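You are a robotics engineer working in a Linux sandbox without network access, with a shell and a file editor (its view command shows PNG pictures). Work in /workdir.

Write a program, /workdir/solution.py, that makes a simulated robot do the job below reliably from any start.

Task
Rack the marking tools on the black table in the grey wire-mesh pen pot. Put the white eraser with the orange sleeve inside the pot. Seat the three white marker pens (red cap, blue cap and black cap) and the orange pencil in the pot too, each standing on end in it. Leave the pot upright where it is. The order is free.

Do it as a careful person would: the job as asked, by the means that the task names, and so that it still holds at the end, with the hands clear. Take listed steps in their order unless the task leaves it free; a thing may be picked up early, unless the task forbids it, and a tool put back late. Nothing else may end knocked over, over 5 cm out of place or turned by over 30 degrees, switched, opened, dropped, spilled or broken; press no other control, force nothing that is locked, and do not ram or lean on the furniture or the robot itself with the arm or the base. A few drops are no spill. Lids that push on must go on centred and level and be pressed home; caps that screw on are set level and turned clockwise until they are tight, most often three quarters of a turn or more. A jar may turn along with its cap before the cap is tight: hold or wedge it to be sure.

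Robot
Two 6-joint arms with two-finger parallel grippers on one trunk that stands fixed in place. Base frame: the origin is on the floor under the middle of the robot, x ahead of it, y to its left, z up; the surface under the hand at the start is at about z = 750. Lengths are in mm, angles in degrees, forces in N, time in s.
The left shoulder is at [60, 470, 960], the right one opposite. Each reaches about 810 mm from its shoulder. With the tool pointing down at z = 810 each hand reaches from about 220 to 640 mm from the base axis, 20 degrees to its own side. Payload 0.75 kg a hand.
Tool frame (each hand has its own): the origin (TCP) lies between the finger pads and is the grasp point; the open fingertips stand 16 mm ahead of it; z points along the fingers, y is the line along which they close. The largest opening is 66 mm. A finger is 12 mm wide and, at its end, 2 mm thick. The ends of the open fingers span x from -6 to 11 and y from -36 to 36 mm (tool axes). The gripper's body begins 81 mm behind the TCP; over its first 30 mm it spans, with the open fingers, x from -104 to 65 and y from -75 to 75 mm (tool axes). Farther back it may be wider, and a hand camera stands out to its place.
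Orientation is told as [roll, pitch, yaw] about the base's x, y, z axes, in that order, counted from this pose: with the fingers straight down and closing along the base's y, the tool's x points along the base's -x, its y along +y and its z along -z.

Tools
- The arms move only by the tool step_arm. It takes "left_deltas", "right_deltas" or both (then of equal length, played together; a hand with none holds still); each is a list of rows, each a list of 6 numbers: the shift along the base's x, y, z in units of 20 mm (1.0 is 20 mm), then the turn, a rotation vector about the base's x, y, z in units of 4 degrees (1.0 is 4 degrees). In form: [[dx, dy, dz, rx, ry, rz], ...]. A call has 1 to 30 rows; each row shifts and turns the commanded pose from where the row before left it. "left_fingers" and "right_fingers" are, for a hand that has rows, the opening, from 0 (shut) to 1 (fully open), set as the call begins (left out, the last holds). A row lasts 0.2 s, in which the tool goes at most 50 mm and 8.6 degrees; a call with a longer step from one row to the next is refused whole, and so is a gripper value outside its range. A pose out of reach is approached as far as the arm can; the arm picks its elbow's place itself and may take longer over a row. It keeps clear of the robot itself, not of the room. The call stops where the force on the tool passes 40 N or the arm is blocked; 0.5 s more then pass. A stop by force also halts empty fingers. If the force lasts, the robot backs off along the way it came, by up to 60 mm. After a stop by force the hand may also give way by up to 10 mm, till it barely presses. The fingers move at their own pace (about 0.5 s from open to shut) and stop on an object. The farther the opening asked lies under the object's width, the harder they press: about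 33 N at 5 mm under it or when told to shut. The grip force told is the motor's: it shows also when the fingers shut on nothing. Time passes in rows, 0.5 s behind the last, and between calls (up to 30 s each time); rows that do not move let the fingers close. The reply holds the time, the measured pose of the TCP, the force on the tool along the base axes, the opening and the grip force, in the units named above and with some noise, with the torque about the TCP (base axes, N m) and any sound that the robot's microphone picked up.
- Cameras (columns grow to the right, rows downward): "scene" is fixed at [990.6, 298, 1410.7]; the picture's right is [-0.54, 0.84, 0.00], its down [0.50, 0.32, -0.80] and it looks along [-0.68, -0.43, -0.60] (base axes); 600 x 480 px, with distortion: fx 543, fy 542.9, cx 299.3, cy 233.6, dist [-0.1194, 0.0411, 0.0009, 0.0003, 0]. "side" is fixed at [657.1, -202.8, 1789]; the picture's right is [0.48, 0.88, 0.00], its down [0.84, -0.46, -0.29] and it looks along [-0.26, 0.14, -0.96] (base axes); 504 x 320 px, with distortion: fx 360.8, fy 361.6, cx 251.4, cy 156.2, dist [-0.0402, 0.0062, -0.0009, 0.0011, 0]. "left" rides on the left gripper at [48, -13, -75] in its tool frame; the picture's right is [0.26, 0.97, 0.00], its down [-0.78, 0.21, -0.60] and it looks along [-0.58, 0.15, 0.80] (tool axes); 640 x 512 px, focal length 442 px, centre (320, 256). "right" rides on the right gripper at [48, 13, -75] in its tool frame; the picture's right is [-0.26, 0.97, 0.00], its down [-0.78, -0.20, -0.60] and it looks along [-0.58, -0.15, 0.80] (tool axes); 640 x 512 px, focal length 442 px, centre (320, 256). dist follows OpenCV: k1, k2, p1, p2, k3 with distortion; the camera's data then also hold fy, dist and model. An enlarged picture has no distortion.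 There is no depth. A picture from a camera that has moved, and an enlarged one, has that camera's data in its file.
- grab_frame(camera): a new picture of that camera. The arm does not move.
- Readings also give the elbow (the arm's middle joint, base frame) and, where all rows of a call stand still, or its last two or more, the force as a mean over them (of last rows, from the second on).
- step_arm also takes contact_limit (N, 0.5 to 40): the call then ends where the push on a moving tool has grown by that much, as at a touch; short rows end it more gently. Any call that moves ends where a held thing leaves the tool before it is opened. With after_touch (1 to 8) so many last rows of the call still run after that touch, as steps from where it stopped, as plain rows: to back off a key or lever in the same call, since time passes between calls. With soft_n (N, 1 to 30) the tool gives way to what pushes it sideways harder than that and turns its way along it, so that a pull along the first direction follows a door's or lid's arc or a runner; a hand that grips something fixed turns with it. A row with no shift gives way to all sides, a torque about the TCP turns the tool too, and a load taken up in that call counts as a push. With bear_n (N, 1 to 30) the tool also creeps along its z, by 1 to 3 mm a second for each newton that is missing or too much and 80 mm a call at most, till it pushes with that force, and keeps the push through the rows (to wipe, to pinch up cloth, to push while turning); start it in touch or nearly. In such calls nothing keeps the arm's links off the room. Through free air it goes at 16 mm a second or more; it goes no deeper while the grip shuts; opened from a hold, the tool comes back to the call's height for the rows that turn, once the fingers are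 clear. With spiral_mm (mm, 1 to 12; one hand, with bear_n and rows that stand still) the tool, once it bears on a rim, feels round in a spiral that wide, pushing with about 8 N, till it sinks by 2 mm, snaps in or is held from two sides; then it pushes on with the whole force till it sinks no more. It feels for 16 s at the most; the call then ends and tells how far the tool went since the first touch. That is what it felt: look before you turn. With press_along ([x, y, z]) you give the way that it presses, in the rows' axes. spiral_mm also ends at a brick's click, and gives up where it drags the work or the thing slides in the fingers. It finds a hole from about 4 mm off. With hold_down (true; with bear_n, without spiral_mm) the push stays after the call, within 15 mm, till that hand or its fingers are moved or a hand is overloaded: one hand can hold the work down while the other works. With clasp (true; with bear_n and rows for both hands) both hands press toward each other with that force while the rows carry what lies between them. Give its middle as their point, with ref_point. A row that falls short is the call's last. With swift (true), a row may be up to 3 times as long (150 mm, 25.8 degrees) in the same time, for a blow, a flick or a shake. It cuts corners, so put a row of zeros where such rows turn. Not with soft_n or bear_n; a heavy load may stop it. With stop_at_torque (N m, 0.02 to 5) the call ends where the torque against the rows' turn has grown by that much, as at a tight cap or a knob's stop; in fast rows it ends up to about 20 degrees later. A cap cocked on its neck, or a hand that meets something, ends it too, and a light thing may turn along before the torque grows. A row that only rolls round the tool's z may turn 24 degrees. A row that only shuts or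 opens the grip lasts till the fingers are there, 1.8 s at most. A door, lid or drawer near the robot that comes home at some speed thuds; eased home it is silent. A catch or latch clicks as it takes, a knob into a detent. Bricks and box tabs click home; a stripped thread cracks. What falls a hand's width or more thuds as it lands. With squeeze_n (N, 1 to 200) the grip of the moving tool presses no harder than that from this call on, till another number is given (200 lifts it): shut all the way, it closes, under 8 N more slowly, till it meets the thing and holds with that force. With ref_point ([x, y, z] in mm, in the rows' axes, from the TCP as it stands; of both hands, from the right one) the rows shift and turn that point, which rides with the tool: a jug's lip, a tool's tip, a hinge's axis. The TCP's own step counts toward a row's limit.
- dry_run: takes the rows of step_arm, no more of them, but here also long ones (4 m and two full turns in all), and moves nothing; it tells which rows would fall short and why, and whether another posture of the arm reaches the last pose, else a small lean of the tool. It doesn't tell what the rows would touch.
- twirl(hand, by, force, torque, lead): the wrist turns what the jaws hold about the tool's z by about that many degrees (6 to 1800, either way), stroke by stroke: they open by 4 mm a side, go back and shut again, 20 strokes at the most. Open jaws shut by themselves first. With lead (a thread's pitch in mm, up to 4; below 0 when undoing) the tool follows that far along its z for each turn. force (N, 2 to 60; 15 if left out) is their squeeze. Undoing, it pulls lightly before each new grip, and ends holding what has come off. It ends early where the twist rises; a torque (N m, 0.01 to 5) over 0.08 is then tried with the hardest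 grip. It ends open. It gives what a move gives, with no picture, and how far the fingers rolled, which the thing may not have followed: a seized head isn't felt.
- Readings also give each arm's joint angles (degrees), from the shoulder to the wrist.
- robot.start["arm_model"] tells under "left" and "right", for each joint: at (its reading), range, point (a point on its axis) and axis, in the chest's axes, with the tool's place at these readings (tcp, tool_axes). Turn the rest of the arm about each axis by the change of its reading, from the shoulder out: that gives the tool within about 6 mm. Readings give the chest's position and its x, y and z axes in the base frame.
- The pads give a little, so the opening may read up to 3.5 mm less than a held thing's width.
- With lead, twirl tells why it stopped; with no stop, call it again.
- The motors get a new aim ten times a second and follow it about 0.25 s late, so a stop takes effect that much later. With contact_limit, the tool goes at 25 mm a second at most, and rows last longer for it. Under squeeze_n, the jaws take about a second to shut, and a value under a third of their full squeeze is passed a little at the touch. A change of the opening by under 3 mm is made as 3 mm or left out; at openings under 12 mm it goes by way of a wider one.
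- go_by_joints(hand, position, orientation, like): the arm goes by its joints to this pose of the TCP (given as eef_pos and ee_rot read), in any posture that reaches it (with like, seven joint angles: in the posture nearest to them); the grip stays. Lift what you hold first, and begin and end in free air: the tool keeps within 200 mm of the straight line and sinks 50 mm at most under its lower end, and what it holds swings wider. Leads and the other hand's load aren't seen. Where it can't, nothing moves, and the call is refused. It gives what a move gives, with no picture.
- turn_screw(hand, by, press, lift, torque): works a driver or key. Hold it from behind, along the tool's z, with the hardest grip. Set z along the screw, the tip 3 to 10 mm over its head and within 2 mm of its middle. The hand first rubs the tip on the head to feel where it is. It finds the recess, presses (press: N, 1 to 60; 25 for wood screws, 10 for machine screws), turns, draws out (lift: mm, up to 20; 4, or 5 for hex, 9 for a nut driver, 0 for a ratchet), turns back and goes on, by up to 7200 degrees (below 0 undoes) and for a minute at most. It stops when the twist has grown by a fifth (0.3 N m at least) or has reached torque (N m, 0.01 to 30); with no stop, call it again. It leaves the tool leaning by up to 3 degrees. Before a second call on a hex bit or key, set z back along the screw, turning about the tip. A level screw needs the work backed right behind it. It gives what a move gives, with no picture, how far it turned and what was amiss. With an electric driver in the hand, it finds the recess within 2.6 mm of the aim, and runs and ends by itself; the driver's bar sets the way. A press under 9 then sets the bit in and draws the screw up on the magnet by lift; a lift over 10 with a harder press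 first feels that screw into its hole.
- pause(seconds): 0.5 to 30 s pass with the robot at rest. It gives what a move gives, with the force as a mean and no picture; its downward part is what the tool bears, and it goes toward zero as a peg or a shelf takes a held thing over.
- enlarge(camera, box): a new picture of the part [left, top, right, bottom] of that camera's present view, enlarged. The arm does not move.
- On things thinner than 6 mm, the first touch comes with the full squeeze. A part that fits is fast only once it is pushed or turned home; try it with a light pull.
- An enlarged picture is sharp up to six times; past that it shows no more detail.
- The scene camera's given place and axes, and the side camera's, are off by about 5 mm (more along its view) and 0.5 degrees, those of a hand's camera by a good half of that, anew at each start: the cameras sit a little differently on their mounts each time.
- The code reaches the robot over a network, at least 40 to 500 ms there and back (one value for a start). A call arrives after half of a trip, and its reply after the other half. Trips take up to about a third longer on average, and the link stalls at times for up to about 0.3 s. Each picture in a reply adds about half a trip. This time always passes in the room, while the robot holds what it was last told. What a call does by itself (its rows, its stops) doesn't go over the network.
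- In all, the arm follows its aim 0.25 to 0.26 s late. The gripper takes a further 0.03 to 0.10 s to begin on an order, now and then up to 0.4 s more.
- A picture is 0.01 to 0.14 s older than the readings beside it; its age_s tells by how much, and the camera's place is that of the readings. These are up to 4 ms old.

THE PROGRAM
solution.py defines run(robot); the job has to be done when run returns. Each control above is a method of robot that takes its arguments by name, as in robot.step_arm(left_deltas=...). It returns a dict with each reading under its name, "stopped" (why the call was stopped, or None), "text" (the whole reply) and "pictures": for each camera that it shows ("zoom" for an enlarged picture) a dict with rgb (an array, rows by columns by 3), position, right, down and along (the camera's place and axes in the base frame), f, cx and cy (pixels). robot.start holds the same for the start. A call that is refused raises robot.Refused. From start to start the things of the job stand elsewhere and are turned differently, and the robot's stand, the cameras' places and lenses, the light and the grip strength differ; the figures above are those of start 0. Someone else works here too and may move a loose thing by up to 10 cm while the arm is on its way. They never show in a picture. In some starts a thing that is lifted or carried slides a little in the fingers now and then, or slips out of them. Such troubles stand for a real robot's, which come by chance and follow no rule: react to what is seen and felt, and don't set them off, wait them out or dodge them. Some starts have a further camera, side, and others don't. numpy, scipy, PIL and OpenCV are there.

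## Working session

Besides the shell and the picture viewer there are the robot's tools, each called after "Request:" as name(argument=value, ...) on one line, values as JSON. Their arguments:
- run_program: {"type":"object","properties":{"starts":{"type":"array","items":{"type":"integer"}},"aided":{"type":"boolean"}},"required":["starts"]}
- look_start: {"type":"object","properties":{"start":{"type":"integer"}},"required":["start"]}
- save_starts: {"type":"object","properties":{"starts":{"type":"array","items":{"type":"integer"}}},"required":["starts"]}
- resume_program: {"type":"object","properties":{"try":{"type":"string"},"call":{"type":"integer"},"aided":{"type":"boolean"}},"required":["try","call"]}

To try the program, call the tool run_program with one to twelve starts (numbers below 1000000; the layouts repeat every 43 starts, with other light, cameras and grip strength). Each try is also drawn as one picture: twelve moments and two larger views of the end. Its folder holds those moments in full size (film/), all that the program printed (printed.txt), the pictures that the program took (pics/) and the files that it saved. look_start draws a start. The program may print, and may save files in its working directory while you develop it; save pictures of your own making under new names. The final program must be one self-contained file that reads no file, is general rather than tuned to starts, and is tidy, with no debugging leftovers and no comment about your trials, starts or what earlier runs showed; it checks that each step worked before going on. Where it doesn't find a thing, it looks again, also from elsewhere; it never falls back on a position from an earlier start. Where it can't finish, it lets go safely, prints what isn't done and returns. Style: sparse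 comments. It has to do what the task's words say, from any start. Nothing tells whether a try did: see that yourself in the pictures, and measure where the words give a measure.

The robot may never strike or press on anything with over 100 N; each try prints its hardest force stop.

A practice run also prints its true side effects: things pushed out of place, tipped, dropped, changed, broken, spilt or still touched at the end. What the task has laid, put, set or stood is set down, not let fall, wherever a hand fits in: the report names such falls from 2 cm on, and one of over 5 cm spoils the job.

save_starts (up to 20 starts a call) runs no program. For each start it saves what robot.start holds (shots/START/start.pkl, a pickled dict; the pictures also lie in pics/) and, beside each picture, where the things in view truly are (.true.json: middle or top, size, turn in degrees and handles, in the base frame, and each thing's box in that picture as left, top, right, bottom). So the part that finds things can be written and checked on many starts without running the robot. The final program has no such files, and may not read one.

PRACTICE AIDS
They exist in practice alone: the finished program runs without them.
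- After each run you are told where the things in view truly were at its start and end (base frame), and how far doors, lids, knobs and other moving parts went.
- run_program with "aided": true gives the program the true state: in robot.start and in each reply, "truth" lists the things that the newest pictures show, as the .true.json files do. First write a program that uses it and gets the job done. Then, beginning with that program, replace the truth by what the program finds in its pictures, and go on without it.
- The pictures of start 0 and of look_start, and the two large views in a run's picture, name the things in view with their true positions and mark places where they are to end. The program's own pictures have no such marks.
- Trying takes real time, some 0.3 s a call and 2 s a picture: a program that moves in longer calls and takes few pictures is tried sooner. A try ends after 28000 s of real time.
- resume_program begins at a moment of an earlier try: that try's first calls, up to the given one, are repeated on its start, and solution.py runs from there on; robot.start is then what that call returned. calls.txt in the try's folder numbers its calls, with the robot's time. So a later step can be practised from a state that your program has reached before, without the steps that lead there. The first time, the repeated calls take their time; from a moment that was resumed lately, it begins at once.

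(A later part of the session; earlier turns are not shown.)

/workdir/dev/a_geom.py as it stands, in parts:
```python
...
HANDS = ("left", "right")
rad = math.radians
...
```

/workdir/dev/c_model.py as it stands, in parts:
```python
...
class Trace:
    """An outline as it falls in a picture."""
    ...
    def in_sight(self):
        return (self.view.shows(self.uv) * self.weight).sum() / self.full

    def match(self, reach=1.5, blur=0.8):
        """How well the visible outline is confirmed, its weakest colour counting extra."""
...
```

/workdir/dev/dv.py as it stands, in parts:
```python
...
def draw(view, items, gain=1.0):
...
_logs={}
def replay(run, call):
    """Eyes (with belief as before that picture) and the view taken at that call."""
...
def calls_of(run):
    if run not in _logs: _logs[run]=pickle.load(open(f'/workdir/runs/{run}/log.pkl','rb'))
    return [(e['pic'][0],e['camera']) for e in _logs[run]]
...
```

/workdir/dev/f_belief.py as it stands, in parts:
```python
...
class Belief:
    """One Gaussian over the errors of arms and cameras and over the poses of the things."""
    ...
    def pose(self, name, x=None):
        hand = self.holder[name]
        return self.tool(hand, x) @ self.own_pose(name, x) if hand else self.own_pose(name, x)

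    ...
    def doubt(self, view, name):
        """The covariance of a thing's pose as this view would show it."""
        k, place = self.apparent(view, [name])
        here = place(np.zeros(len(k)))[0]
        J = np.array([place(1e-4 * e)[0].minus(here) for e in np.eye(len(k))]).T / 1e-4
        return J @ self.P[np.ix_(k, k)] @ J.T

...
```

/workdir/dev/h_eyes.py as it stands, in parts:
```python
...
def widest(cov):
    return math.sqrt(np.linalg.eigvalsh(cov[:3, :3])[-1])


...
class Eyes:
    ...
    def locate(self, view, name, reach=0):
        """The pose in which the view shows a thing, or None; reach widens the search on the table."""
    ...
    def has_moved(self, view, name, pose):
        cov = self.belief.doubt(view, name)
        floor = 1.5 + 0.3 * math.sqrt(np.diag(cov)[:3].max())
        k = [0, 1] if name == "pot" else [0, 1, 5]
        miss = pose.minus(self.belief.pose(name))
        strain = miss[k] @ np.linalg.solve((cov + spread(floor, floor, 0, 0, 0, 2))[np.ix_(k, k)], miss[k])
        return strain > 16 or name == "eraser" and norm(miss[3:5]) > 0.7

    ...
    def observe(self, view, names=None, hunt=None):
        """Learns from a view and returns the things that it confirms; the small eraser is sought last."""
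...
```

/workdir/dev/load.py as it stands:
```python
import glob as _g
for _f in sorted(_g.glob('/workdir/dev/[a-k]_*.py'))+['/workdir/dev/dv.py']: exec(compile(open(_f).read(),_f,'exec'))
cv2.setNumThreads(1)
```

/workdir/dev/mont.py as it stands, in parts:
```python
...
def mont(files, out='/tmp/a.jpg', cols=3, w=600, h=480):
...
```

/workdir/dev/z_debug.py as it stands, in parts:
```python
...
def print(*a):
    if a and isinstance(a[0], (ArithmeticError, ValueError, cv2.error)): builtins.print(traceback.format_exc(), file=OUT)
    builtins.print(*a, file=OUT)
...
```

```bash
cd /workdir/runs && grep -n "===== red" 036_start926524/dbg.txt | head; awk '/===== red/{c++} c>=1' 036_start926524/dbg.txt | head -70 | cut -c1-200
```

```text
125:===== red marker
136:===== red marker
162:===== red marker
292:===== red marker
415:===== red marker
===== red marker
plan left cost 0.0 pot slant 50 tool [456. 421. 767.] az -85 cpu 34
[114] travel left [ -0.  13. 106. -14.  61.  93.] err 0.5
[115] t=230 left: bla@[444.  95. 759.] m0.71; pen@[359. 203. 754.] m0.55; pot@[575. 251. 750.] m0.53; red@[461. 362. 759.] m0.83
[116] travel left [ 12.  27. 111. -50.  61. 132.] err 0.5
[117] go [456. 421. 827.] miss 0.7 off [-0.6 -0.3 -0.3] w 34.0 F [-9.6, -1.3, 1.8]
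[118] t=234 left: bla@[444.  95. 759.] m0.55
[119] t=234 scene: pot@[575. 251. 750.] m0.30
the red marker isn't where it was
!!!!! RECOVER 119
[121] go [456. 421. 827.] miss 0.4 off [ 0.3  0.1 -0.3] w 34.0 F [-11.5, -3.9, 3.0]
===== red marker
[124] travel left [ 55. -25. 128.   0.  77.  -0.] err 0.4
[125] t=248 scene: bla@[444.  95. 759.] m0.76; blu@[250. 355. 759.] m0.85; pen@[359. 203. 754.] m0.80; pot@[576. 250. 750.] m0.64
lay red marker [506.9 327.3 759. ]
[125] discover red@[507. 327. 759.]
plan left cost 0.0 pot slant 50 tool [499. 385. 767.] az -82 cpu 39
[127] travel left [ -5.  20.  95. -13.  64.  85.] err 0.5
[128] t=261 left: bla@[444.  95. 759.] m0.72; pot@[576. 250. 750.] m0.57; red@[507. 328. 759.] m0.84
[129] travel left [  6.  31. 103. -52.  58. 124.] err 0.2
[130] go [499. 386. 827.] miss 0.7 off [-0.1  0.1 -1.1] w 34.0 F [-4.4, 0.6, 4.7]
[131] t=265 left: pot@[576. 250. 750.] m0.36; red@[507. 328. 759.] m0.71
[132] go [499. 386. 785.] miss 1.3 off [-0.8 -0.9 -0.2] w 34.0 F [-12.8, -0.3, 6.3]
[133] t=267 left: pot@[576. 251. 750.] m0.28; red@[507. 328. 759.] m0.60
[134] go [499. 386. 777.] miss 0.4 off [-0.3 -0.2 -0.2] w 34.0 F [-11.8, -1.4, 6.2]
[138] touch 1.8 Fz 6.2
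[139] grip 0 -> 15.5 tool [501.4 386.1 769.1] lowest 751.6
[140] go [501. 386. 789.] miss 1.9 off [-0.8  0.3 -2.8] w 15.5 F [13.7, -0.1, -10.1]
[141] go [499. 386. 827.] miss 1.6 off [ 0.5  1.2 -1.6] w 15.5 F [3.2, 1.7, -8.8]
[142] pursue n=76 score 0.47 red@[506. 328. 815.] moved [-0.1 -1.7 -3.2] 1deg le:0.54/0.5 sc:0.19/0.1
[142] pursue n=295 score 0.47 red@[506. 328. 815.] moved [-0.1 -1.7 -3.2] 1deg le:0.54/0.5 sc:0.19/0.1
[142] t=279 left: pen@[359. 203. 754.] m0.64; pot@[576. 251. 750.] m0.45; red@[506. 328. 814.] m0.53
[143] t=279 scene: bla@[444.  95. 759.] m0.94; pot@[576. 251. 750.] m0.79
[144] STOP stopped in row 9 (left hand): the held thing left the tool; the commanded pose is now the measured one
[144] TEXT ['heard: thud', 'stopped in row 9 (left hand): the held thing left the tool; the commanded pose is now the measured one']
the left arm stopped: stopped in row 9 (left hand): the held thing left the tool; the commanded pose is now the measured one
!!!!! RECOVER 144
===== red marker
[149] jump left
[149] travel left [ 55. -25. 128.   0.  77.  -0.] err 0.6
[150] t=297 scene: bla@[444.  95. 759.] m0.76; blu@[250. 355. 759.] m0.85; pen@[359. 203. 754.] m0.81; pot@[576. 250. 750.] m0.65
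[150] discover red marker NOT FOUND
[151] travel left [-36.   6. 113.  24.  39. -49.] err 0.3
[152] t=308 left: pot@[576. 250. 750.] m0.55
[153] t=308 scene: pot@[576. 251. 750.] m0.54
[152] pursue n=1 score 0.41 era@[581. 238. 784.] lean 1 moved [-0.3 -0.1 -0.2] 2deg le:0.50/1.0 sc:0.29/0.4
[152] pursue n=1 score -1.00 red@[524. 323. 964.] moved [0. 0. 0.] 0deg le:-0.00/0.6 sc:-0.00/1.0
[152] pursue n=2311 score 0.08 red@[579. 260. 814.] lean 31 moved [  55.5  -62.9 -150. ] 118deg le:0.04/0.7 sc:0.12/1.0
[154] travel left [-39.  37.  55.  13.  88. -84.] err 0.4
[155] t=316 left: pot@[576. 251. 750.] m0.33
[156] t=316 scene: pot@[575. 251. 750.] m0.40
[155] pursue n=1 score -1.00 red@[524. 323. 964.] moved [0. 0. 0.] 0deg le:-0.00/0.7 sc:-0.02/1.0
[155] pursue n=2313 score 0.08 red@[579. 260. 814.] lean 31 moved [  55.6  -62.8 -150.2] 118deg le:0.03/0.8 sc:0.13/1.0
[158] travel left [ 13.  54.  63. -59.  90. 124.] err 0.6
[159] t=330 left: pot@[576. 251. 750.] m0.45
[160] t=330 scene: pot@[576. 251. 750.] m0.56
[159] pursue n=1 score -1.00 red@[524. 323. 964.] moved [0. 0. 0.] 0deg le:0.01/0.7 sc:-0.01/1.0
[159] pursue n=2319 score 0.12 red@[564. 271. 821.] lean 1 moved [  40.6  -52.  -142.5] 94deg le:0.08/1.0 sc:0.15/1.0
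[161] travel left [-25. -14. 126.  -2.  45.   2.] err 0.3
[162] pursue n=6654 score 0.10 red@[434. 165. 817.] lean 3 moved [-1.8  0.8 -0.1] 3deg le:0.01/0.6 sc:0.19/0.7
[164] discover red marker NOT FOUND
[165] discover red marker NOT FOUND
[166] discover red marker NOT FOUND
[167] discover red marker NOT FOUND
[168] discover red marker NOT FOUND
[169] discover red marker NOT FOUND
[170] discover red marker NOT FOUND
[171] discover red marker NOT FOUND
[172] discover red marker NOT FOUND
[173] discover red marker NOT FOUND
```

```bash
cd /workdir/runs && awk '/===== red/{c++} c>=1' 036_start752737/dbg.txt | head -120 | cut -c1-180
```

```text
===== red marker
plan left cost 0.3 pot slant 66 tool [548. 259. 768.] az -51 cpu 42
[81] travel right [ -8. -25. 128.   0.  77.  -0.] err 0.4
[82] travel left [-39. -10. 111.   0.  68.  -0.] err 0.4
[83] t=195 left: pot@[453.  44. 750.] m-0.03; red@[587. 216. 759.] m0.08
[84] travel left [-64.  20.  95.  27.  66. -82.] err 0.3
[85] t=199 left: 
[87] travel left [-16.  20.  95. -17.  66. 104.] err 0.3
[88] t=208 left: 
[90] travel left [-16.  12. 101. -39.  64. -77.] err 0.5
[91] t=220 left: 
[94] travel left [-64.  12. 101.  49.  64.  98.] err 0.6
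[95] t=236 left: pot@[451.  41. 750.] m0.19
[97] travel left [-25.  33.  77.   1.  62.  38.] err 0.3
[98] t=245 left: 
[99] travel left [-41.  26.  75.  14.  73. -42.] err 0.3
lay red marker [575.5 200.2 768.5]
[100] t=250 left: red@[578. 199. 759.] m0.86
plan left cost 0.3 pot slant 66 tool [536. 233. 768.] az -39 cpu 46
[101] travel left [-29.  30.  80.   4.  60.  21.] err 0.3
[102] t=254 left: 
[103] travel left [-45.  32.  65.  16.  80. -57.] err 0.3
[104] t=259 left: red@[578. 198. 759.] m0.88
[105] travel left [-28.  33.  93.  -5.  31.  29.] err 0.3
[106] go [536. 231. 828.] miss 1.4 off [-1.   0.6 -1.1] w 33.9 F [-9.2, 5.1, 1.8]
[107] t=266 left: 
[108] t=266 scene: 
the red marker isn't where it was
!!!!! RECOVER 108
[110] go [536. 231. 828.] miss 0.5 off [ 0.4 -0.2  0.2] w 33.9 F [-4.7, 2.6, 2.6]
===== red marker
[112] travel left [  8. -25. 128.   0.  77.   0.] err 0.4
[113] t=276 scene: bla@[ 418. -144.  759.] m0.82; blu@[291. 228. 759.] m0.91; pen@[288. -11. 754.] m0.90; pot@[451.  42. 749.] m0.47
lay red marker [585.  215.5 759. ]
[113] discover red@[585. 216. 759.]
plan left cost 0.3 pot slant 66 tool [551. 258. 768.] az -52 cpu 53
[114] travel left [-24.  32.  78.  -0.  62.  40.] err 0.5
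[115] t=286 left: 
[116] travel left [-40.  24.  77.  13.  72. -40.] err 0.3
lay red marker [582.4 198.4 762.7]
[117] t=291 left: red@[583. 199. 759.] m0.87
plan left cost 2.3 pot slant 66 tool [541. 232. 768.] az -38 cpu 55
[118] travel left [-28.  31.  79.   3.  60.  22.] err 0.6
[119] t=295 left: red@[591. 200. 759.] m0.56
plan left cost 2.3 pot slant 66 tool [548. 233. 768.] az -38 cpu 56
[120] travel left [-26.  32.  78.   1.  59.  24.] err 0.2
[121] t=298 left: red@[591. 201. 759.] m0.37
[122] travel left [-26.  34.  91.  -7.  31.  32.] err 0.2
[123] go [548. 234. 828.] miss 0.6 off [-0.5  0.3 -0.5] w 33.9 F [-14.1, 7.0, 2.1]
[124] t=302 left: 
lay red marker [588.7 216.3 759.4]
[125] t=302 scene: red@[589. 216. 759.] m0.80
the red marker isn't where it was
!!!!! RECOVER 125
[127] go [548. 234. 828.] miss 0.8 off [ 0.4  0.6 -0.5] w 33.9 F [-10.9, 5.1, 3.0]
===== red marker
plan left cost 0.3 pot slant 66 tool [555. 258. 768.] az -51 cpu 57
[129] travel left [-22.  32.  78.  -2.  61.  43.] err 0.4
lay red marker [595.9 195.6 760.7]
[130] t=309 left: red@[596. 195. 759.] m0.51
plan left cost 0.1 lay slant -102 tool [598. 191. 770.] az -43 cpu 58
[131] travel left [-26.  33.  75.   0.  61.  30.] err 0.6
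[132] t=312 left: red@[596. 195. 759.] m0.52
[133] travel left [-31.  51.  56.  10.  59.  20.] err 0.2
[134] go [598. 191. 830.] miss 1.1 off [ 0.5 -0.9  0.1] w 30.8 F [-17.9, 10.2, 0.8]
lay red marker [580.7 195.1 758.7]
[135] t=316 left: red@[580. 195. 759.] m0.80
the red marker isn't where it was
!!!!! RECOVER 135
[137] go [598. 191. 830.] miss 0.6 off [-0.2 -0.2 -0.8] w 30.8 F [11.6, -7.7, -2.2]
[139] travel left [  8. -25. 128.   0.  77.   0.] err 0.3
lay pencil [288.6  -8.6 753.6]
lay red marker [580.4 195.  759. ]
lay blue marker [292.9 231.  759.1]
lay black marker [ 418.3 -141.3  759. ]
[140] t=326 scene: bla@[ 418. -141.  759.] m0.82; blu@[292. 231. 759.] m0.92; pen@[288.  -8. 754.] m0.90; pot@[452.  44. 749.] m0.48; red@[587. 217. 759.] m0.93
[140] discover 
[140] t=326 scene: pot@[452.  44. 749.] m0.48
===== red marker
plan left cost 0.3 pot slant 66 tool [553. 259. 768.] az -52 cpu 61
[141] travel left [-39.  -9. 111.   0.  68.  -0.] err 0.2
[142] t=332 left: pot@[454.  44. 749.] m-0.09; red@[590. 215. 759.] m0.06
[143] travel left [-64.  21.  94.  27.  66. -82.] err 0.3
[144] t=336 left: 
[146] travel left [-16.  21.  94. -17.  66. 104.] err 0.4
[147] t=345 left: 
[149] travel left [-16.  12. 101. -39.  64. -77.] err 0.1
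[150] t=357 left: 
[153] travel left [-64.  13. 101.  49.  64.  98.] err 0.7
lay pot [456.6   2.8 752.8]
[154] t=373 left: pot@[456.   3. 750.] m0.28
[156] travel left [-22.  35.  75.  -1.  64.  44.] err 0.2
[157] t=382 left: 
[158] travel left [-37.  27.  75.  12.  73. -36.] err 0.1
lay red marker [668.  135.4 761.2]
[159] t=387 left: red@[670. 136. 759.] m0.33
plan left cost 0.1 pot slant 58 tool [621. 163. 768.] az -30 cpu 65
[160] travel left [-30.  40.  73.   5.  44.  12.] err 0.2
[161] t=391 left: 
[162] travel left [-47.  41.  60.  28.  68. -53.] err 0.4
lay red marker [559.1 181.3 753.2]
[163] t=395 left: red@[561. 186. 759.] m0.79
plan left cost 0.3 pot slant 66 tool [518. 217. 768.] az -36 cpu 66
[164] travel left [-30.  30.  83.   4.  58.  18.] err 0.2
[165] t=400 left: 
[166] travel left [-45.  34.  65.  15.  80. -59.] err 0.3
[167] t=405 left: red@[566. 200. 759.] m0.79
plan left cost 2.3 pot slant 66 tool [523. 232. 768.] az -38 cpu 68
[168] travel left [-29.  30.  84.   5.  58.  19.] err 0.1
[169] t=410 left: 
[170] travel left [-45.  32.  68.  16.  78. -59.] err 0.2
[171] t=415 left: red@[567. 201. 759.] m0.81
[172] travel left [-28.  33.  96.  -2.  29.  27.] err 0.2
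[173] go [525. 234. 828.] miss 0.7 off [ 0.4  0.5 -0.1] w 33.9 F [-14.2, 7.6, 3.8]
[174] t=420 left: 
lay red marker [592.3 212.7 759.3]
[175] t=420 scene: red@[592. 213. 759.] m0.83
the red marker isn't where it was
!!!!! RECOVER 175
[177] go [525. 234. 828.] miss 1.3 off [-0.5  0.7 -1.5] w 33.9 F [12.7, -6.9, -5.1]
```

View /workdir/runs/036_start926524/film.png

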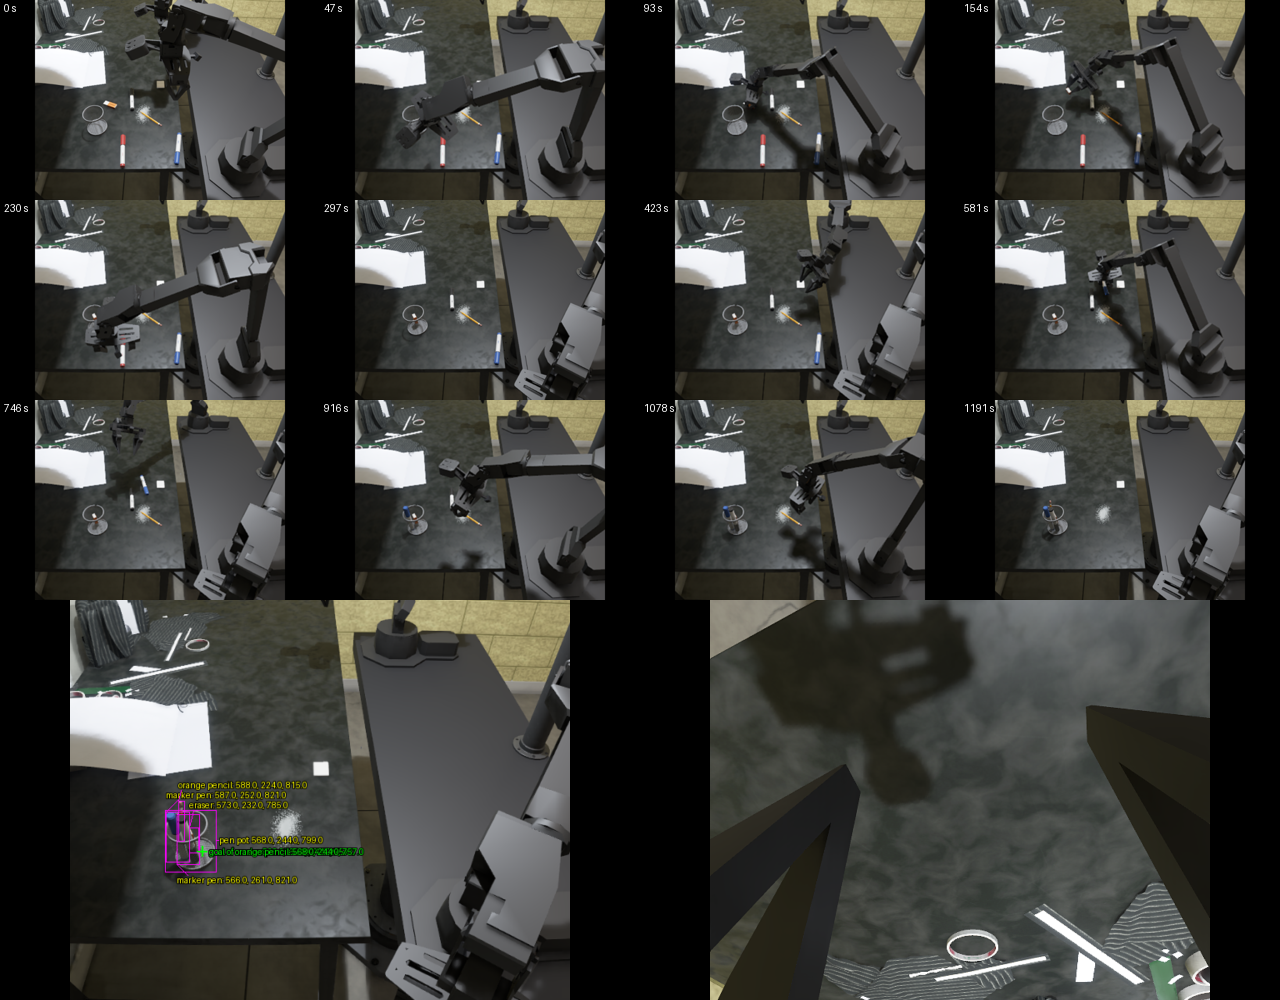

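```bash
cd /workdir/dev && cat f_belief.py; cat dv.py | head -80; cat t29.py
```

```text
# ---------------------------------------------------------------- what is known

# Joint offsets, base shift, give of the joints under load, and the camera's seat on the hand.
ARM_DOUBT = np.r_[np.radians([0.7, 0.6, 0.6, 2.4, 2.4, 2.4]), 7, 7, 4, np.radians([0, 0.3, 0.3, 0.2, 0.2, 0]),
                  2.2, 2.2, 3.5, np.radians([0.25] * 3)]
ARM_FLEX = np.radians([0, 0, 0, 0.2, 0.15, 0])
ARM_SLACK = spread(0.8, 0.8, 1.0, 0.2, 0.2, 0.15)
CAMERA_DOUBT = spread(8, 8, 8, 0.7, 0.7, 0.7)


def on_table(name, reach, turn):
    return spread(reach, reach, 0.2, 0.1, 0.1, 0 if name == "pot" else turn)


class Belief:
    """One Gaussian over the errors of arms and cameras and over the poses of the things."""

    def __init__(self):
        sizes = {hand: len(ARM_DOUBT) for hand in HANDS}
        sizes.update(dict.fromkeys([hand + " slack" for hand in HANDS] + ["scene", "side"] + list(SHAPES), 6))
        ends = np.cumsum(list(sizes.values()))
        self.slot = {key: np.arange(end - size, end) for (key, size), end in zip(sizes.items(), ends)}
        self.x, self.P = np.zeros(ends[-1]), np.zeros((ends[-1],) * 2)
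        self.base, self.holder, self.q, self.mount = {}, {}, {}, {}
        self.forget_arms()
        for camera in ("scene", "side"):
            self.reset(camera, CAMERA_DOUBT)

    def forget_arms(self):
        for hand in HANDS:
            self.reset(hand, np.diag(ARM_DOUBT ** 2))
            self.reset(hand + " slack", ARM_SLACK)

    def reset(self, key, cov):
        k = self.slot[key]
        self.x[k], self.P[k], self.P[:, k] = 0, 0, 0
        self.P[np.ix_(k, k)] = cov

    def loosen(self, key, cov):
        self.P[np.ix_(self.slot[key], self.slot[key])] += cov

    def arm_at(self, hand, reading):
        q = solve(hand, reading)
        if q is None:
            return
        keep = math.exp(-norm(q - self.q.get(hand, q)) / rad(40))
        k = self.slot[hand + " slack"]
        self.x[k] *= keep
        self.P[k] *= keep
        self.P[:, k] *= keep
        self.loosen(hand + " slack", (1 - keep ** 2) * ARM_SLACK)
        self.q[hand] = q

    def put(self, name, pose, cov, hand=None):
        """Starts a thing afresh: in the room, or in the tool frame of a hand."""
        self.base[name], self.holder[name] = pose, hand
        self.reset(name, cov)

    def drop(self, name):
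        self.base.pop(name, None)
        self.holder.pop(name, None)

    def bend(self, hand, q, x):
        k = x[self.slot[hand]]
        return k[:6] + (ARM_FLEX + k[9:15]) * loads(q)

    def tool(self, hand, x=None, q=None):
        """Where the tool truly is at these joint readings."""
        x, q = self.x if x is None else x, self.q[hand] if q is None else q
        slack = x[self.slot[hand + " slack"]]
        return chain(hand, q + self.bend(hand, q, x))[2].moved(x[self.slot[hand][6:9]] + slack[:3], slack[3:])

    def joints(self, hand, tool):
        """The joint readings at which the tool is truly there."""
        slack = self.x[self.slot[hand + " slack"]]
        q = solve(hand, tool.moved(-self.x[self.slot[hand][6:9]] - slack[:3], -slack[3:]))
        return None if q is None else q - self.bend(hand, q, self.x)

    def camera(self, view, x=None):
        x = self.x if x is None else x
        error = x[self.slot[view.camera][-6:]]
        if view.camera not in HANDS:
            return view.told.moved(error[:3], error[3:])
        return self.tool(view.camera, x) @ self.mount[view.camera] @ Pose(error[:3], rot_of(error[3:]))

    def own_pose(self, name, x=None):
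        d = (self.x if x is None else x)[self.slot[name]]
        return self.base[name].moved(d[:3], d[3:])

    def pose(self, name, x=None):
        hand = self.holder[name]
        return self.tool(hand, x) @ self.own_pose(name, x) if hand else self.own_pose(name, x)

    def balls(self, skip=()):
        return {name: placed(SHAPES[name].balls, self.pose(name)) for name in self.base
                if name != "pot" and name not in skip}

    def apparent(self, view, names):
        """The slots that bear on these things in this view, and their poses in it as those change."""
        carriers = {view.camera} | {self.holder[name] for name in names if self.holder[name]}
        keys = sorted(carriers) + [hand + " slack" for hand in HANDS if hand in carriers] + list(names)
        k = np.concatenate([self.slot[key] for key in keys])
        k = k[np.diag(self.P)[k] > 0]

        def place(d):
            x = self.x.copy()
            x[k] += d
            back = view.pose @ self.camera(view, x).inv()
            return [back @ self.pose(name, x) for name in names]

        return k, place

    def doubt(self, view, name):
        """The covariance of a thing's pose as this view would show it."""
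        k, place = self.apparent(view, [name])
        here = place(np.zeros(len(k)))[0]
        J = np.array([place(1e-4 * e)[0].minus(here) for e in np.eye(len(k))]).T / 1e-4
        return J @ self.P[np.ix_(k, k)] @ J.T

    def learn(self, view, found, limit=40):
        """Takes in the things found in a view, unless that strains what is known beyond the limit."""
        k, place = self.apparent(view, list(found))
        before = self.P[np.ix_(k, k)]
        d, after, strain = fit([(view, name) for name in found], place, before, (3, 4, 2.5), list(found.values()))
        if strain > limit:
            return False
        scale = np.sqrt(np.diag(before))
        gain = np.linalg.solve(before / np.outer(scale, scale), self.P[k] / scale[:, None]).T / scale
        self.x += gain @ d
        self.P -= gain @ (before - after) @ gain.T
        self.P = (self.P + self.P.T) / 2
        view.pose = self.camera(view)
        return True
import pickle, json, glob, os, sys, time
np.set_printoptions(precision=1, suppress=True, linewidth=200)
def truth_things(tr, view=None):
    out=[]
    for t in tr:
        n={'pen pot':'pot','eraser':'eraser','orange pencil':'pencil','marker pen':'marker'}.get(t['name'])
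        if n: out.append((n,t))
    return out
def start_truth(i):
    s=pickle.load(open(f'/workdir/shots/{i}/start.pkl','rb'))
    v=View(s['pictures']['scene'],'scene'); res={}
    for n,t in truth_things(json.load(open(f'/workdir/shots/{i}/pics/000_scene.true.json'))['things']):
        x,y,_=t['centre']; yaw=rad(t['yaw'])
        if n=='marker':
            P=lying('red marker',x,y,yaw); P=P.moved(P.R[:,1]*-0.0)
            c=np.median(sample(v.rgb,v.pixels(P([[a,b,0] for a in range(30,60,4) for b in (-3,0,3)]))),0)
            res.setdefault('m',[]).append((c,P))
        else: res[n]=lying(n,x,y,yaw)
    m=res.pop('m'); m.sort(key=lambda a:a[0][0]-a[0][2])
    for n,(c,P) in zip(['blue marker','black marker','red marker'],m): res[n]=P
    return s,res
def draw(view, items, gain=1.0):
    im=np.clip(view.rgb[...,::-1]*gain,0,255).astype(np.uint8).copy()
    im[view.clear<0.5]=im[view.clear<0.5]//2+np.array([40,0,0],np.uint8)
    for it in items:
        name,pose=it[:2]; col=it[2] if len(it)>2 else (0,255,0)
        t=Trace(view,name,pose)
        for u in t.uv[t.weight>0]:
            if np.all(np.abs(u)<3000): cv2.circle(im,(int(round(u[0]*4)),int(round(u[1]*4))),4,col,-1,cv2.LINE_AA,2)
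    return im
from mont import mont
def tool_pose(o,h): return Pose(o[h+'_eef_pos'], Rotation.from_euler('xyz',o[h+'_ee_rot'],degrees=True).as_matrix()@DOWN)
def deg6(d): return np.r_[d[:3],np.degrees(d[3:])]
def unplain(o):
    if isinstance(o,tuple) and o and o[0]=='pose': return Pose(o[1],o[2])
    if isinstance(o,dict): return {k:unplain(v) for k,v in o.items()}
    return o
class Dummy: pass
_logs={}
def replay(run, call):
    """Eyes (with belief as before that picture) and the view taken at that call."""
    d=f'/workdir/runs/{run}'
    if run not in _logs: _logs[run]=pickle.load(open(d+'/log.pkl','rb'))
    e=[e for e in _logs[run] if e['pic'][0]==call][0]
    files=sorted((f for f in glob.glob(d+'/pics/*.png') if not os.path.basename(f).startswith('000_')),key=lambda f:int(os.path.basename(f).split('_')[0]))
    pic=dict(e['pic'][2]); pic['rgb']=cv2.imread(files[e['npic']-1])[...,::-1]
    B=Belief()
    for k,v in unplain(e['belief']).items(): setattr(B,k,copy.deepcopy(v))
    E=Eyes.__new__(Eyes); E.belief=B; E.arms=Dummy(); E.arms.opening=e['opening']; E.racked=list(e['racked']); E.facing=dict(e['facing']); E.ruled_out={n:[] for n in SHAPES}; E.fixed={}; E.sightings={n:[] for n in SHAPES}; E.backgrounds={}; E.discovered={}
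    v=View(pic,e['camera']); v.file=files[e['npic']-1]; v.truth=e['truth']; v.call=call
    E.furnish(v)
    if e['camera'] in HANDS: hide_fingers(v,B.tool(e['camera']),e['opening'][e['camera']])
    return E,v
import copy
def calls_of(run):
    if run not in _logs: _logs[run]=pickle.load(open(f'/workdir/runs/{run}/log.pkl','rb'))
    return [(e['pic'][0],e['camera']) for e in _logs[run]]
def show(run, calls, cols=3, w=520, gain=1.0):
    ims=[]
    for c in calls:
        E,v=replay(run,c); im=draw(v,[(n,E.belief.pose(n)) for n in E.belief.base],gain); im=cv2.resize(im,(640,512)); cv2.putText(im,f'{run[4:]} {c} {v.camera}',(4,20),0,0.7,(0,255,255),2); ims.append(im)
    return ims
def votes_pic(v,name,P,size=500,label=''):
    t=Trace(v,name,P); votes,seen=t.votes(); H=size/2
    im=v.rgb[...,::-1].astype(np.uint8).copy(); c0=np.clip(t.uv,0,v.size).mean(0); h=min(max(np.ptp(t.uv,axis=0).max()*.8,30),400)
    M=np.array([[H/h,0,H-c0[0]*H/h],[0,H/h,H-c0[1]*H/h]]); im=cv2.warpAffine(im,M,(size,size))
    for u,a,s in zip(t.uv,votes,seen):
        q=M@np.r_[u,1]
        if np.abs(q).max()<3000: cv2.circle(im,(int(q[0]),int(q[1])),3,(255,0,0) if s==0 else (0,int(255*max(a,0)),int(255*min(1,1-a))),-1)
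    cv2.putText(im,f'{label} {t.match():.2f}',(4,20),0,0.6,(0,255,255),2)
    return im
exec(open('load.py').read())
run=sys.argv[1]
ims=show(run,[int(c) for c in sys.argv[2:]])
mont(ims,w=640,h=512)
```

```bash
cd /workdir/dev && python3 t29.py 036_start752737 83 85 88 91 95 98 142 144 154; tail -5 ../runs/036_start752737/dbg.txt; awk '/===== red/{c++} c>=1' ../runs/036_start752737/dbg.txt | sed -n 120,330p | grep -E "left:|lay|isn't|=====" | cut -c1-160
```

```text
strays []
cpu 149 calls 520 pictures 172 attempts {'eraser': 2, 'pencil': 1, 'red marker': 12, 'blue marker': 1, 'black marker': 1}
left [-0.9  0.1  0.1  1.5  2.7 -1.6] [12.6  5.   1.4] [4.3 0.  1.8] sd [0.4 0.4 0.5]
right [-1.3 -0.1  0.3  3.3  1.9  2.1] [4.3 4.4 2.1] [ 0.2 -2.   1.2] sd [0.5 0.7 1. ]
scene [-0.5  0.5 -1.2] [-0.3  0.4 -1. ]
===== red marker
[180] t=428 left: 
lay red marker [586.1 199.5 759.9]
[182] t=433 left: red@[587. 199. 759.] m0.52
plan left cost 0.6 lay slant -66 tool [584. 203. 768.] az 143 cpu 72
lay red marker [578.8 207.6 762.8]
[184] t=436 left: red@[579. 208. 759.] m0.79
plan left cost 0.0 lay slant -102 tool [582. 205. 767.] az -38 cpu 73
[186] t=443 left: 
lay red marker [570.9 199.2 762.5]
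[188] t=448 left: red@[572. 200. 759.] m0.77
plan left cost 0.0 lay slant -102 tool [575. 197. 767.] az -39 cpu 75
[190] t=453 left: 
[192] t=458 left: red@[570. 200. 759.] m0.81
[195] t=464 left: 
the red marker isn't where it was
===== red marker
lay red marker [589.9 212.1 759. ]
[203] t=484 left: 
lay red marker [582.1 203.5 759.4]
[205] t=489 left: red@[582. 203. 759.] m0.62
plan left cost 0.6 lay slant -66 tool [580. 207. 768.] az 143 cpu 82
[207] t=493 left: red@[577. 205. 759.] m0.79
[210] t=502 left: 
the red marker isn't where it was
lay pencil [288.8 -10.2 753.6]
lay blue marker [294.3 228.7 759. ]
lay black marker [ 417.9 -143.2  759. ]
lay red marker [588.9 213.3 759. ]
===== red marker
[219] t=523 left: pot@[455.  41. 750.] m-0.12; red@[592. 211. 759.] m0.06
[221] t=528 left: 
lay red marker [582.2 245.  776.2]
[224] t=536 left: red@[583. 245. 759.] m0.38
[227] t=548 left: 
[231] t=564 left: 
[234] t=573 left: 
lay red marker [563.6 211.6 764.7]
[236] t=578 left: red@[566. 212. 759.] m0.47
plan left cost 0.8 lay slant -87 tool [559. 217. 769.] az 123 cpu 93
[238] t=586 left: red@[566. 212. 759.] m0.22
[241] t=590 left: 
lay red marker [595.  211.2 759.2]
the red marker isn't where it was
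===== red marker
lay red marker [608.4 185.2 761.1]
[248] t=606 left: red@[608. 185. 759.] m0.53
[250] t=608 left: 
lay red marker [577.7 170.9 760.4]
[252] t=614 left: red@[577. 172. 759.] m0.81
lay red marker [589.9 192.7 762.4]
[254] t=619 left: red@[591. 191. 759.] m0.62
plan left cost 0.4 lay slant 78 tool [559. 216. 767.] az -38 cpu 98
[256] t=621 left: red@[593. 193. 759.] m0.52
[259] t=625 left: red@[593. 192. 759.] m0.55
[261] t=627 left: red@[593. 193. 759.] m0.12
[273] t=644 left: 
[276] t=649 left: 
[280] t=661 left: 
lower lay cost 0.6 foot [570.6 247.5 759. ] top [569.4 112.5 759. ] az -90
lay red marker [569.8 178.6 758.4]
===== red marker
[293] t=688 left: 
lay red marker [592.6 159.6 761.1]
[295] t=693 left: red@[594. 159. 759.] m0.68
[297] t=697 left: 
[299] t=701 left: red@[590. 163. 759.] m0.69
lay red marker [579.2 182.7 763.9]
[302] t=707 left: red@[579. 185. 759.] m0.74
the red marker isn't where it was
===== red marker
lay red marker [588.3 172.3 762.3]
[307] t=714 left: red@[589. 172. 759.] m0.64
[309] t=717 left: red@[588. 171. 759.] m0.61
lay red marker [580.4 182.3 759.9]
[312] t=721 left: red@[580. 185. 759.] m0.79
the red marker isn't where it was
===== red marker
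lay red marker [589.3 172.9 761.5]
[317] t=728 left: red@[589. 173. 759.] m0.72
[319] t=731 left: red@[589. 172. 759.] m0.67
lay red marker [580.7 182.4 759.2]
[322] t=735 left: red@[581. 184. 759.] m0.77
the red marker isn't where it was
lay pencil [292.4  -4.2 753.6]
lay red marker [580.7 183.9 759. ]
lay blue marker [301.7 234.6 759. ]
lay black marker [ 419.2 -139.1  759. ]
===== red marker
[330] t=753 left: pot@[456.  44. 749.] m0.62; red@[580. 193. 759.] m0.95
[332] t=758 left: blu@[301. 232. 759.] m0.91; red@[579. 193. 759.] m0.91
[335] t=766 left: bla@[ 419. -140.  759.] m0.54; blu@[299. 232. 759.] m0.45; pen@[291.  -6. 754.] m0.39; pot@[455.  44. 749.] m0.62; red@[578. 193. 759.] m0.86
[338] t=777 left: blu@[299. 232. 759.] m0.80; red@[577. 193. 759.] m0.83
[342] t=793 left: blu@[298. 232. 759.] m0.71; pen@[290.  -6. 754.] m0.59; pot@[454.  44. 749.] m0.63; red@[577. 193. 759.] m0.96
[345] t=800 left: bla@[ 419. -140.  759.] m0.63; pot@[454.  44. 749.] m0.65; red@[577. 193. 759.] m0.81
```

View /tmp/a.jpg

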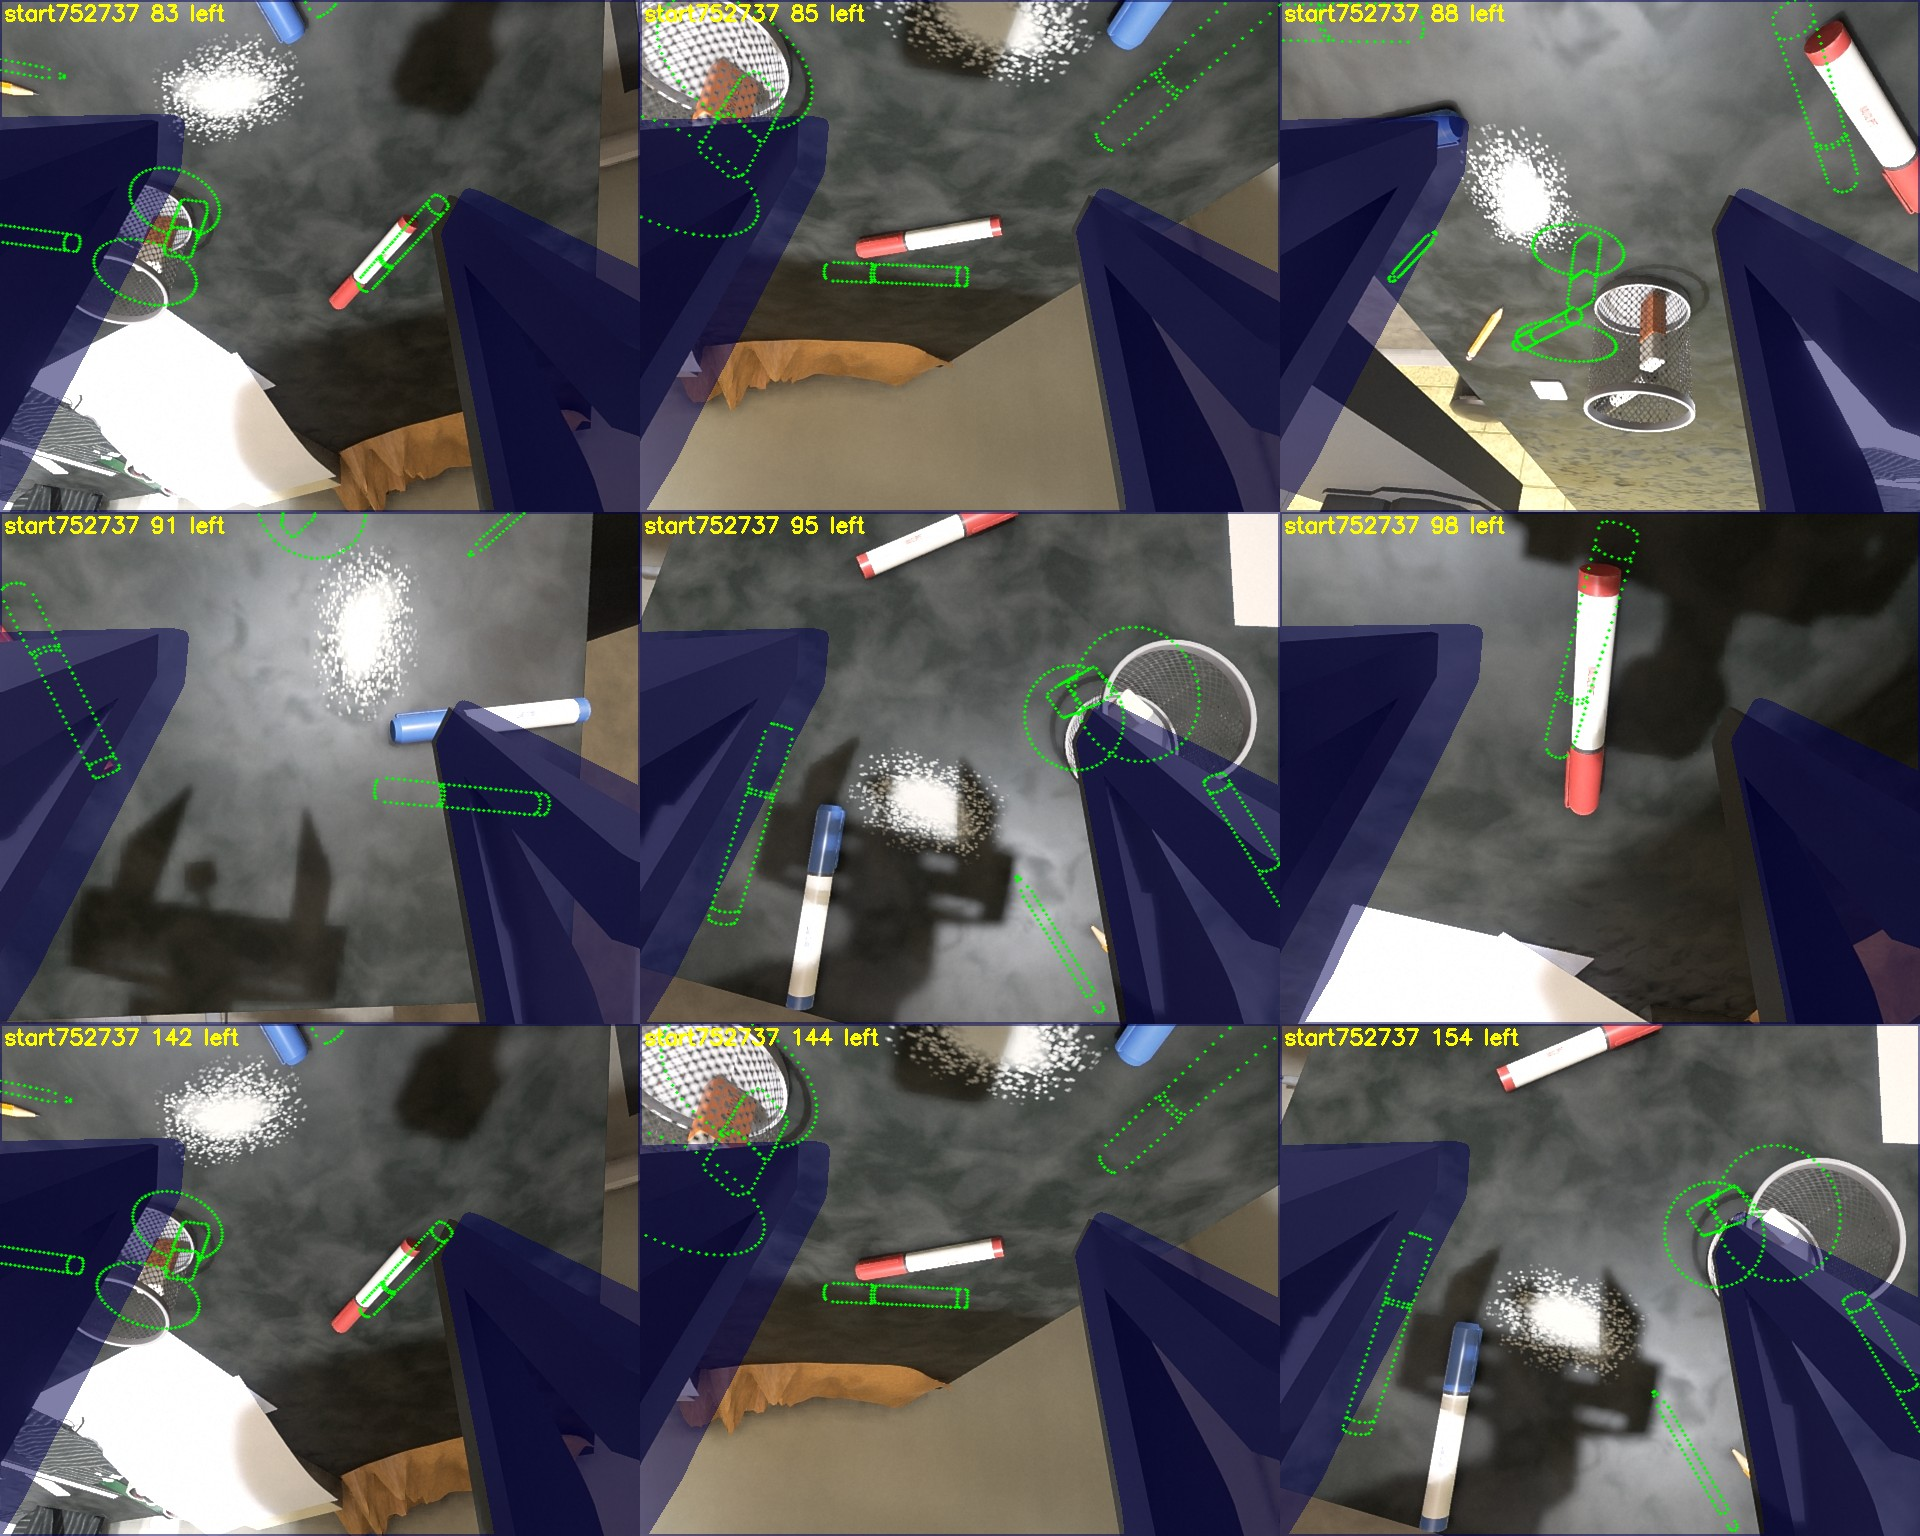

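```bash
cd /workdir/dev && cat > t80.py <<'EOF'
exec(open('load.py').read())
run=sys.argv[1]; ims=[]
for c in map(int,sys.argv[2:]):
    E,v=replay(run,c); B=E.belief
    found={n:E.locate(v,n) for n in B.base if n not in E.racked}
    found={n:p for n,p in found.items() if p}
    print(c,{n:(p.p.round().tolist(),round(Trace(v,n,p).match(),2),round(Trace(v,n,p).in_sight(),2),B.pose(n).p.round().tolist(),bool(E.has_moved(v,n,p))) for n,p in found.items()})
    ims.append(draw(v,list(found.items())))
    r=E.observe(v); print(r,{n:round(Trace(v,n,B.pose(n)).match(),2) for n in r})
    ims.append(draw(v,[(n,B.pose(n)) for n in B.base]))
mont(ims,cols=2,w=640,h=512)
EOF
python3 t80.py 036_start752737 83 219
```

```text
83 {'red marker': ([591.0, 185.0, 765.0], np.float64(0.94), np.float64(1.0), [582.0, 218.0, 759.0], False), 'pot': ([395.0, 75.0, 748.0], np.float64(0.25), np.float64(0.5), [450.0, 44.0, 750.0], False)}
{'pot', 'red marker'} {'pot': np.float64(-0.03), 'red marker': np.float64(0.08)}
219 {'pot': ([395.0, 75.0, 748.0], np.float64(0.33), np.float64(0.48), [453.0, 41.0, 750.0], False), 'red marker': ([591.0, 185.0, 766.0], np.float64(0.93), np.float64(1.0), [589.0, 213.0, 759.0], False)}
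{'pot', 'red marker'} {'pot': np.float64(-0.12), 'red marker': np.float64(0.06)}
```

View /tmp/a.jpg

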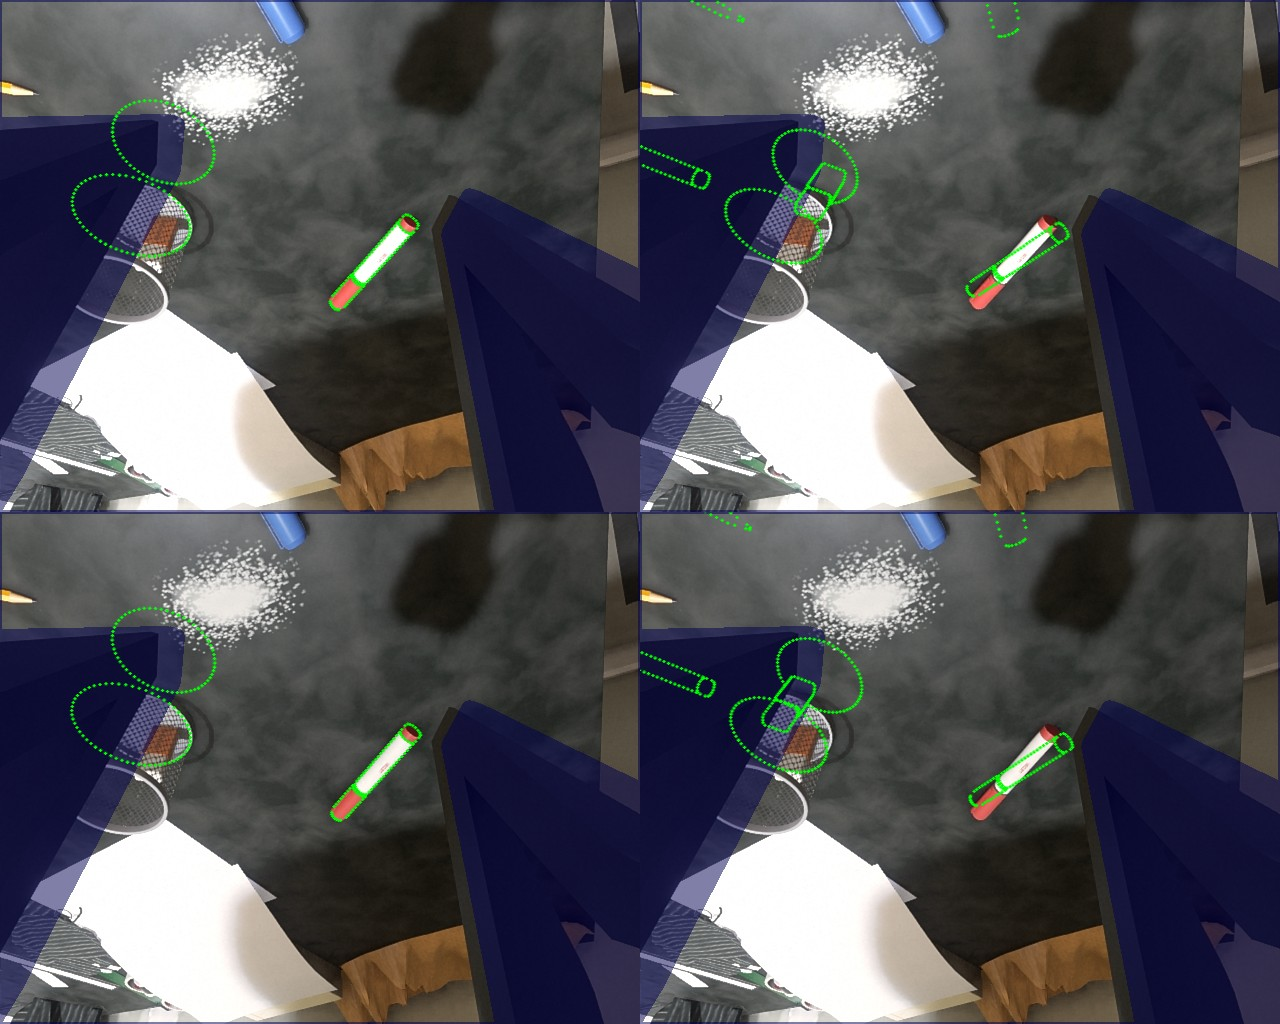

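```bash
cd /workdir/dev && cat > t81.py <<'EOF'
exec(open('load.py').read())
part=int(sys.argv[1]); out=[]
runs=sorted(os.path.basename(r) for r in glob.glob('../runs/03[013456]_*'))
for run in runs[part::2]:
    for c,cam in calls_of(run):
        e=[e for e in _logs[run] if e['pic'][0]==c][0]
        if cam not in HANDS: continue
        B=Belief()
        k=B.slot[cam][3:6]
        if np.sqrt(np.diag(e['belief']['P'])[k]).max()<rad(1.6): continue
        E,v=replay(run,c); B=E.belief
        found={n:E.locate(v,n) for n in B.base if n not in E.racked and n!='eraser'}
        found={n:p for n,p in found.items() if p}
        rec={n:dict(m=Trace(v,n,p).match(),s=Trace(v,n,p).in_sight(),sig=widest(B.doubt(v,n)),moved=bool(E.has_moved(v,n,p)),p=p.p) for n,p in found.items()}
        r=E.observe(v)
        for n in rec: rec[n]['after']=Trace(v,n,B.pose(n)).match(); rec[n]['in']=n in r
        out.append((run,c,cam,rec))
    _logs.clear()
pickle.dump(out,open(f'/tmp/cal{part}.pkl','wb'))
EOF
(timeout 560 python3 t81.py 0 > /tmp/o0.txt 2>&1 & timeout 560 python3 t81.py 1 > /tmp/o1.txt 2>&1; wait); cat /tmp/o0.txt /tmp/o1.txt; ls -la /tmp/cal*.pkl
```

```text
-rw-r--r-- 1 agent agent 33008 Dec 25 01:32 /tmp/cal0.pkl
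-rw-r--r-- 1 agent agent 33758 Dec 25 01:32 /tmp/cal1.pkl
```

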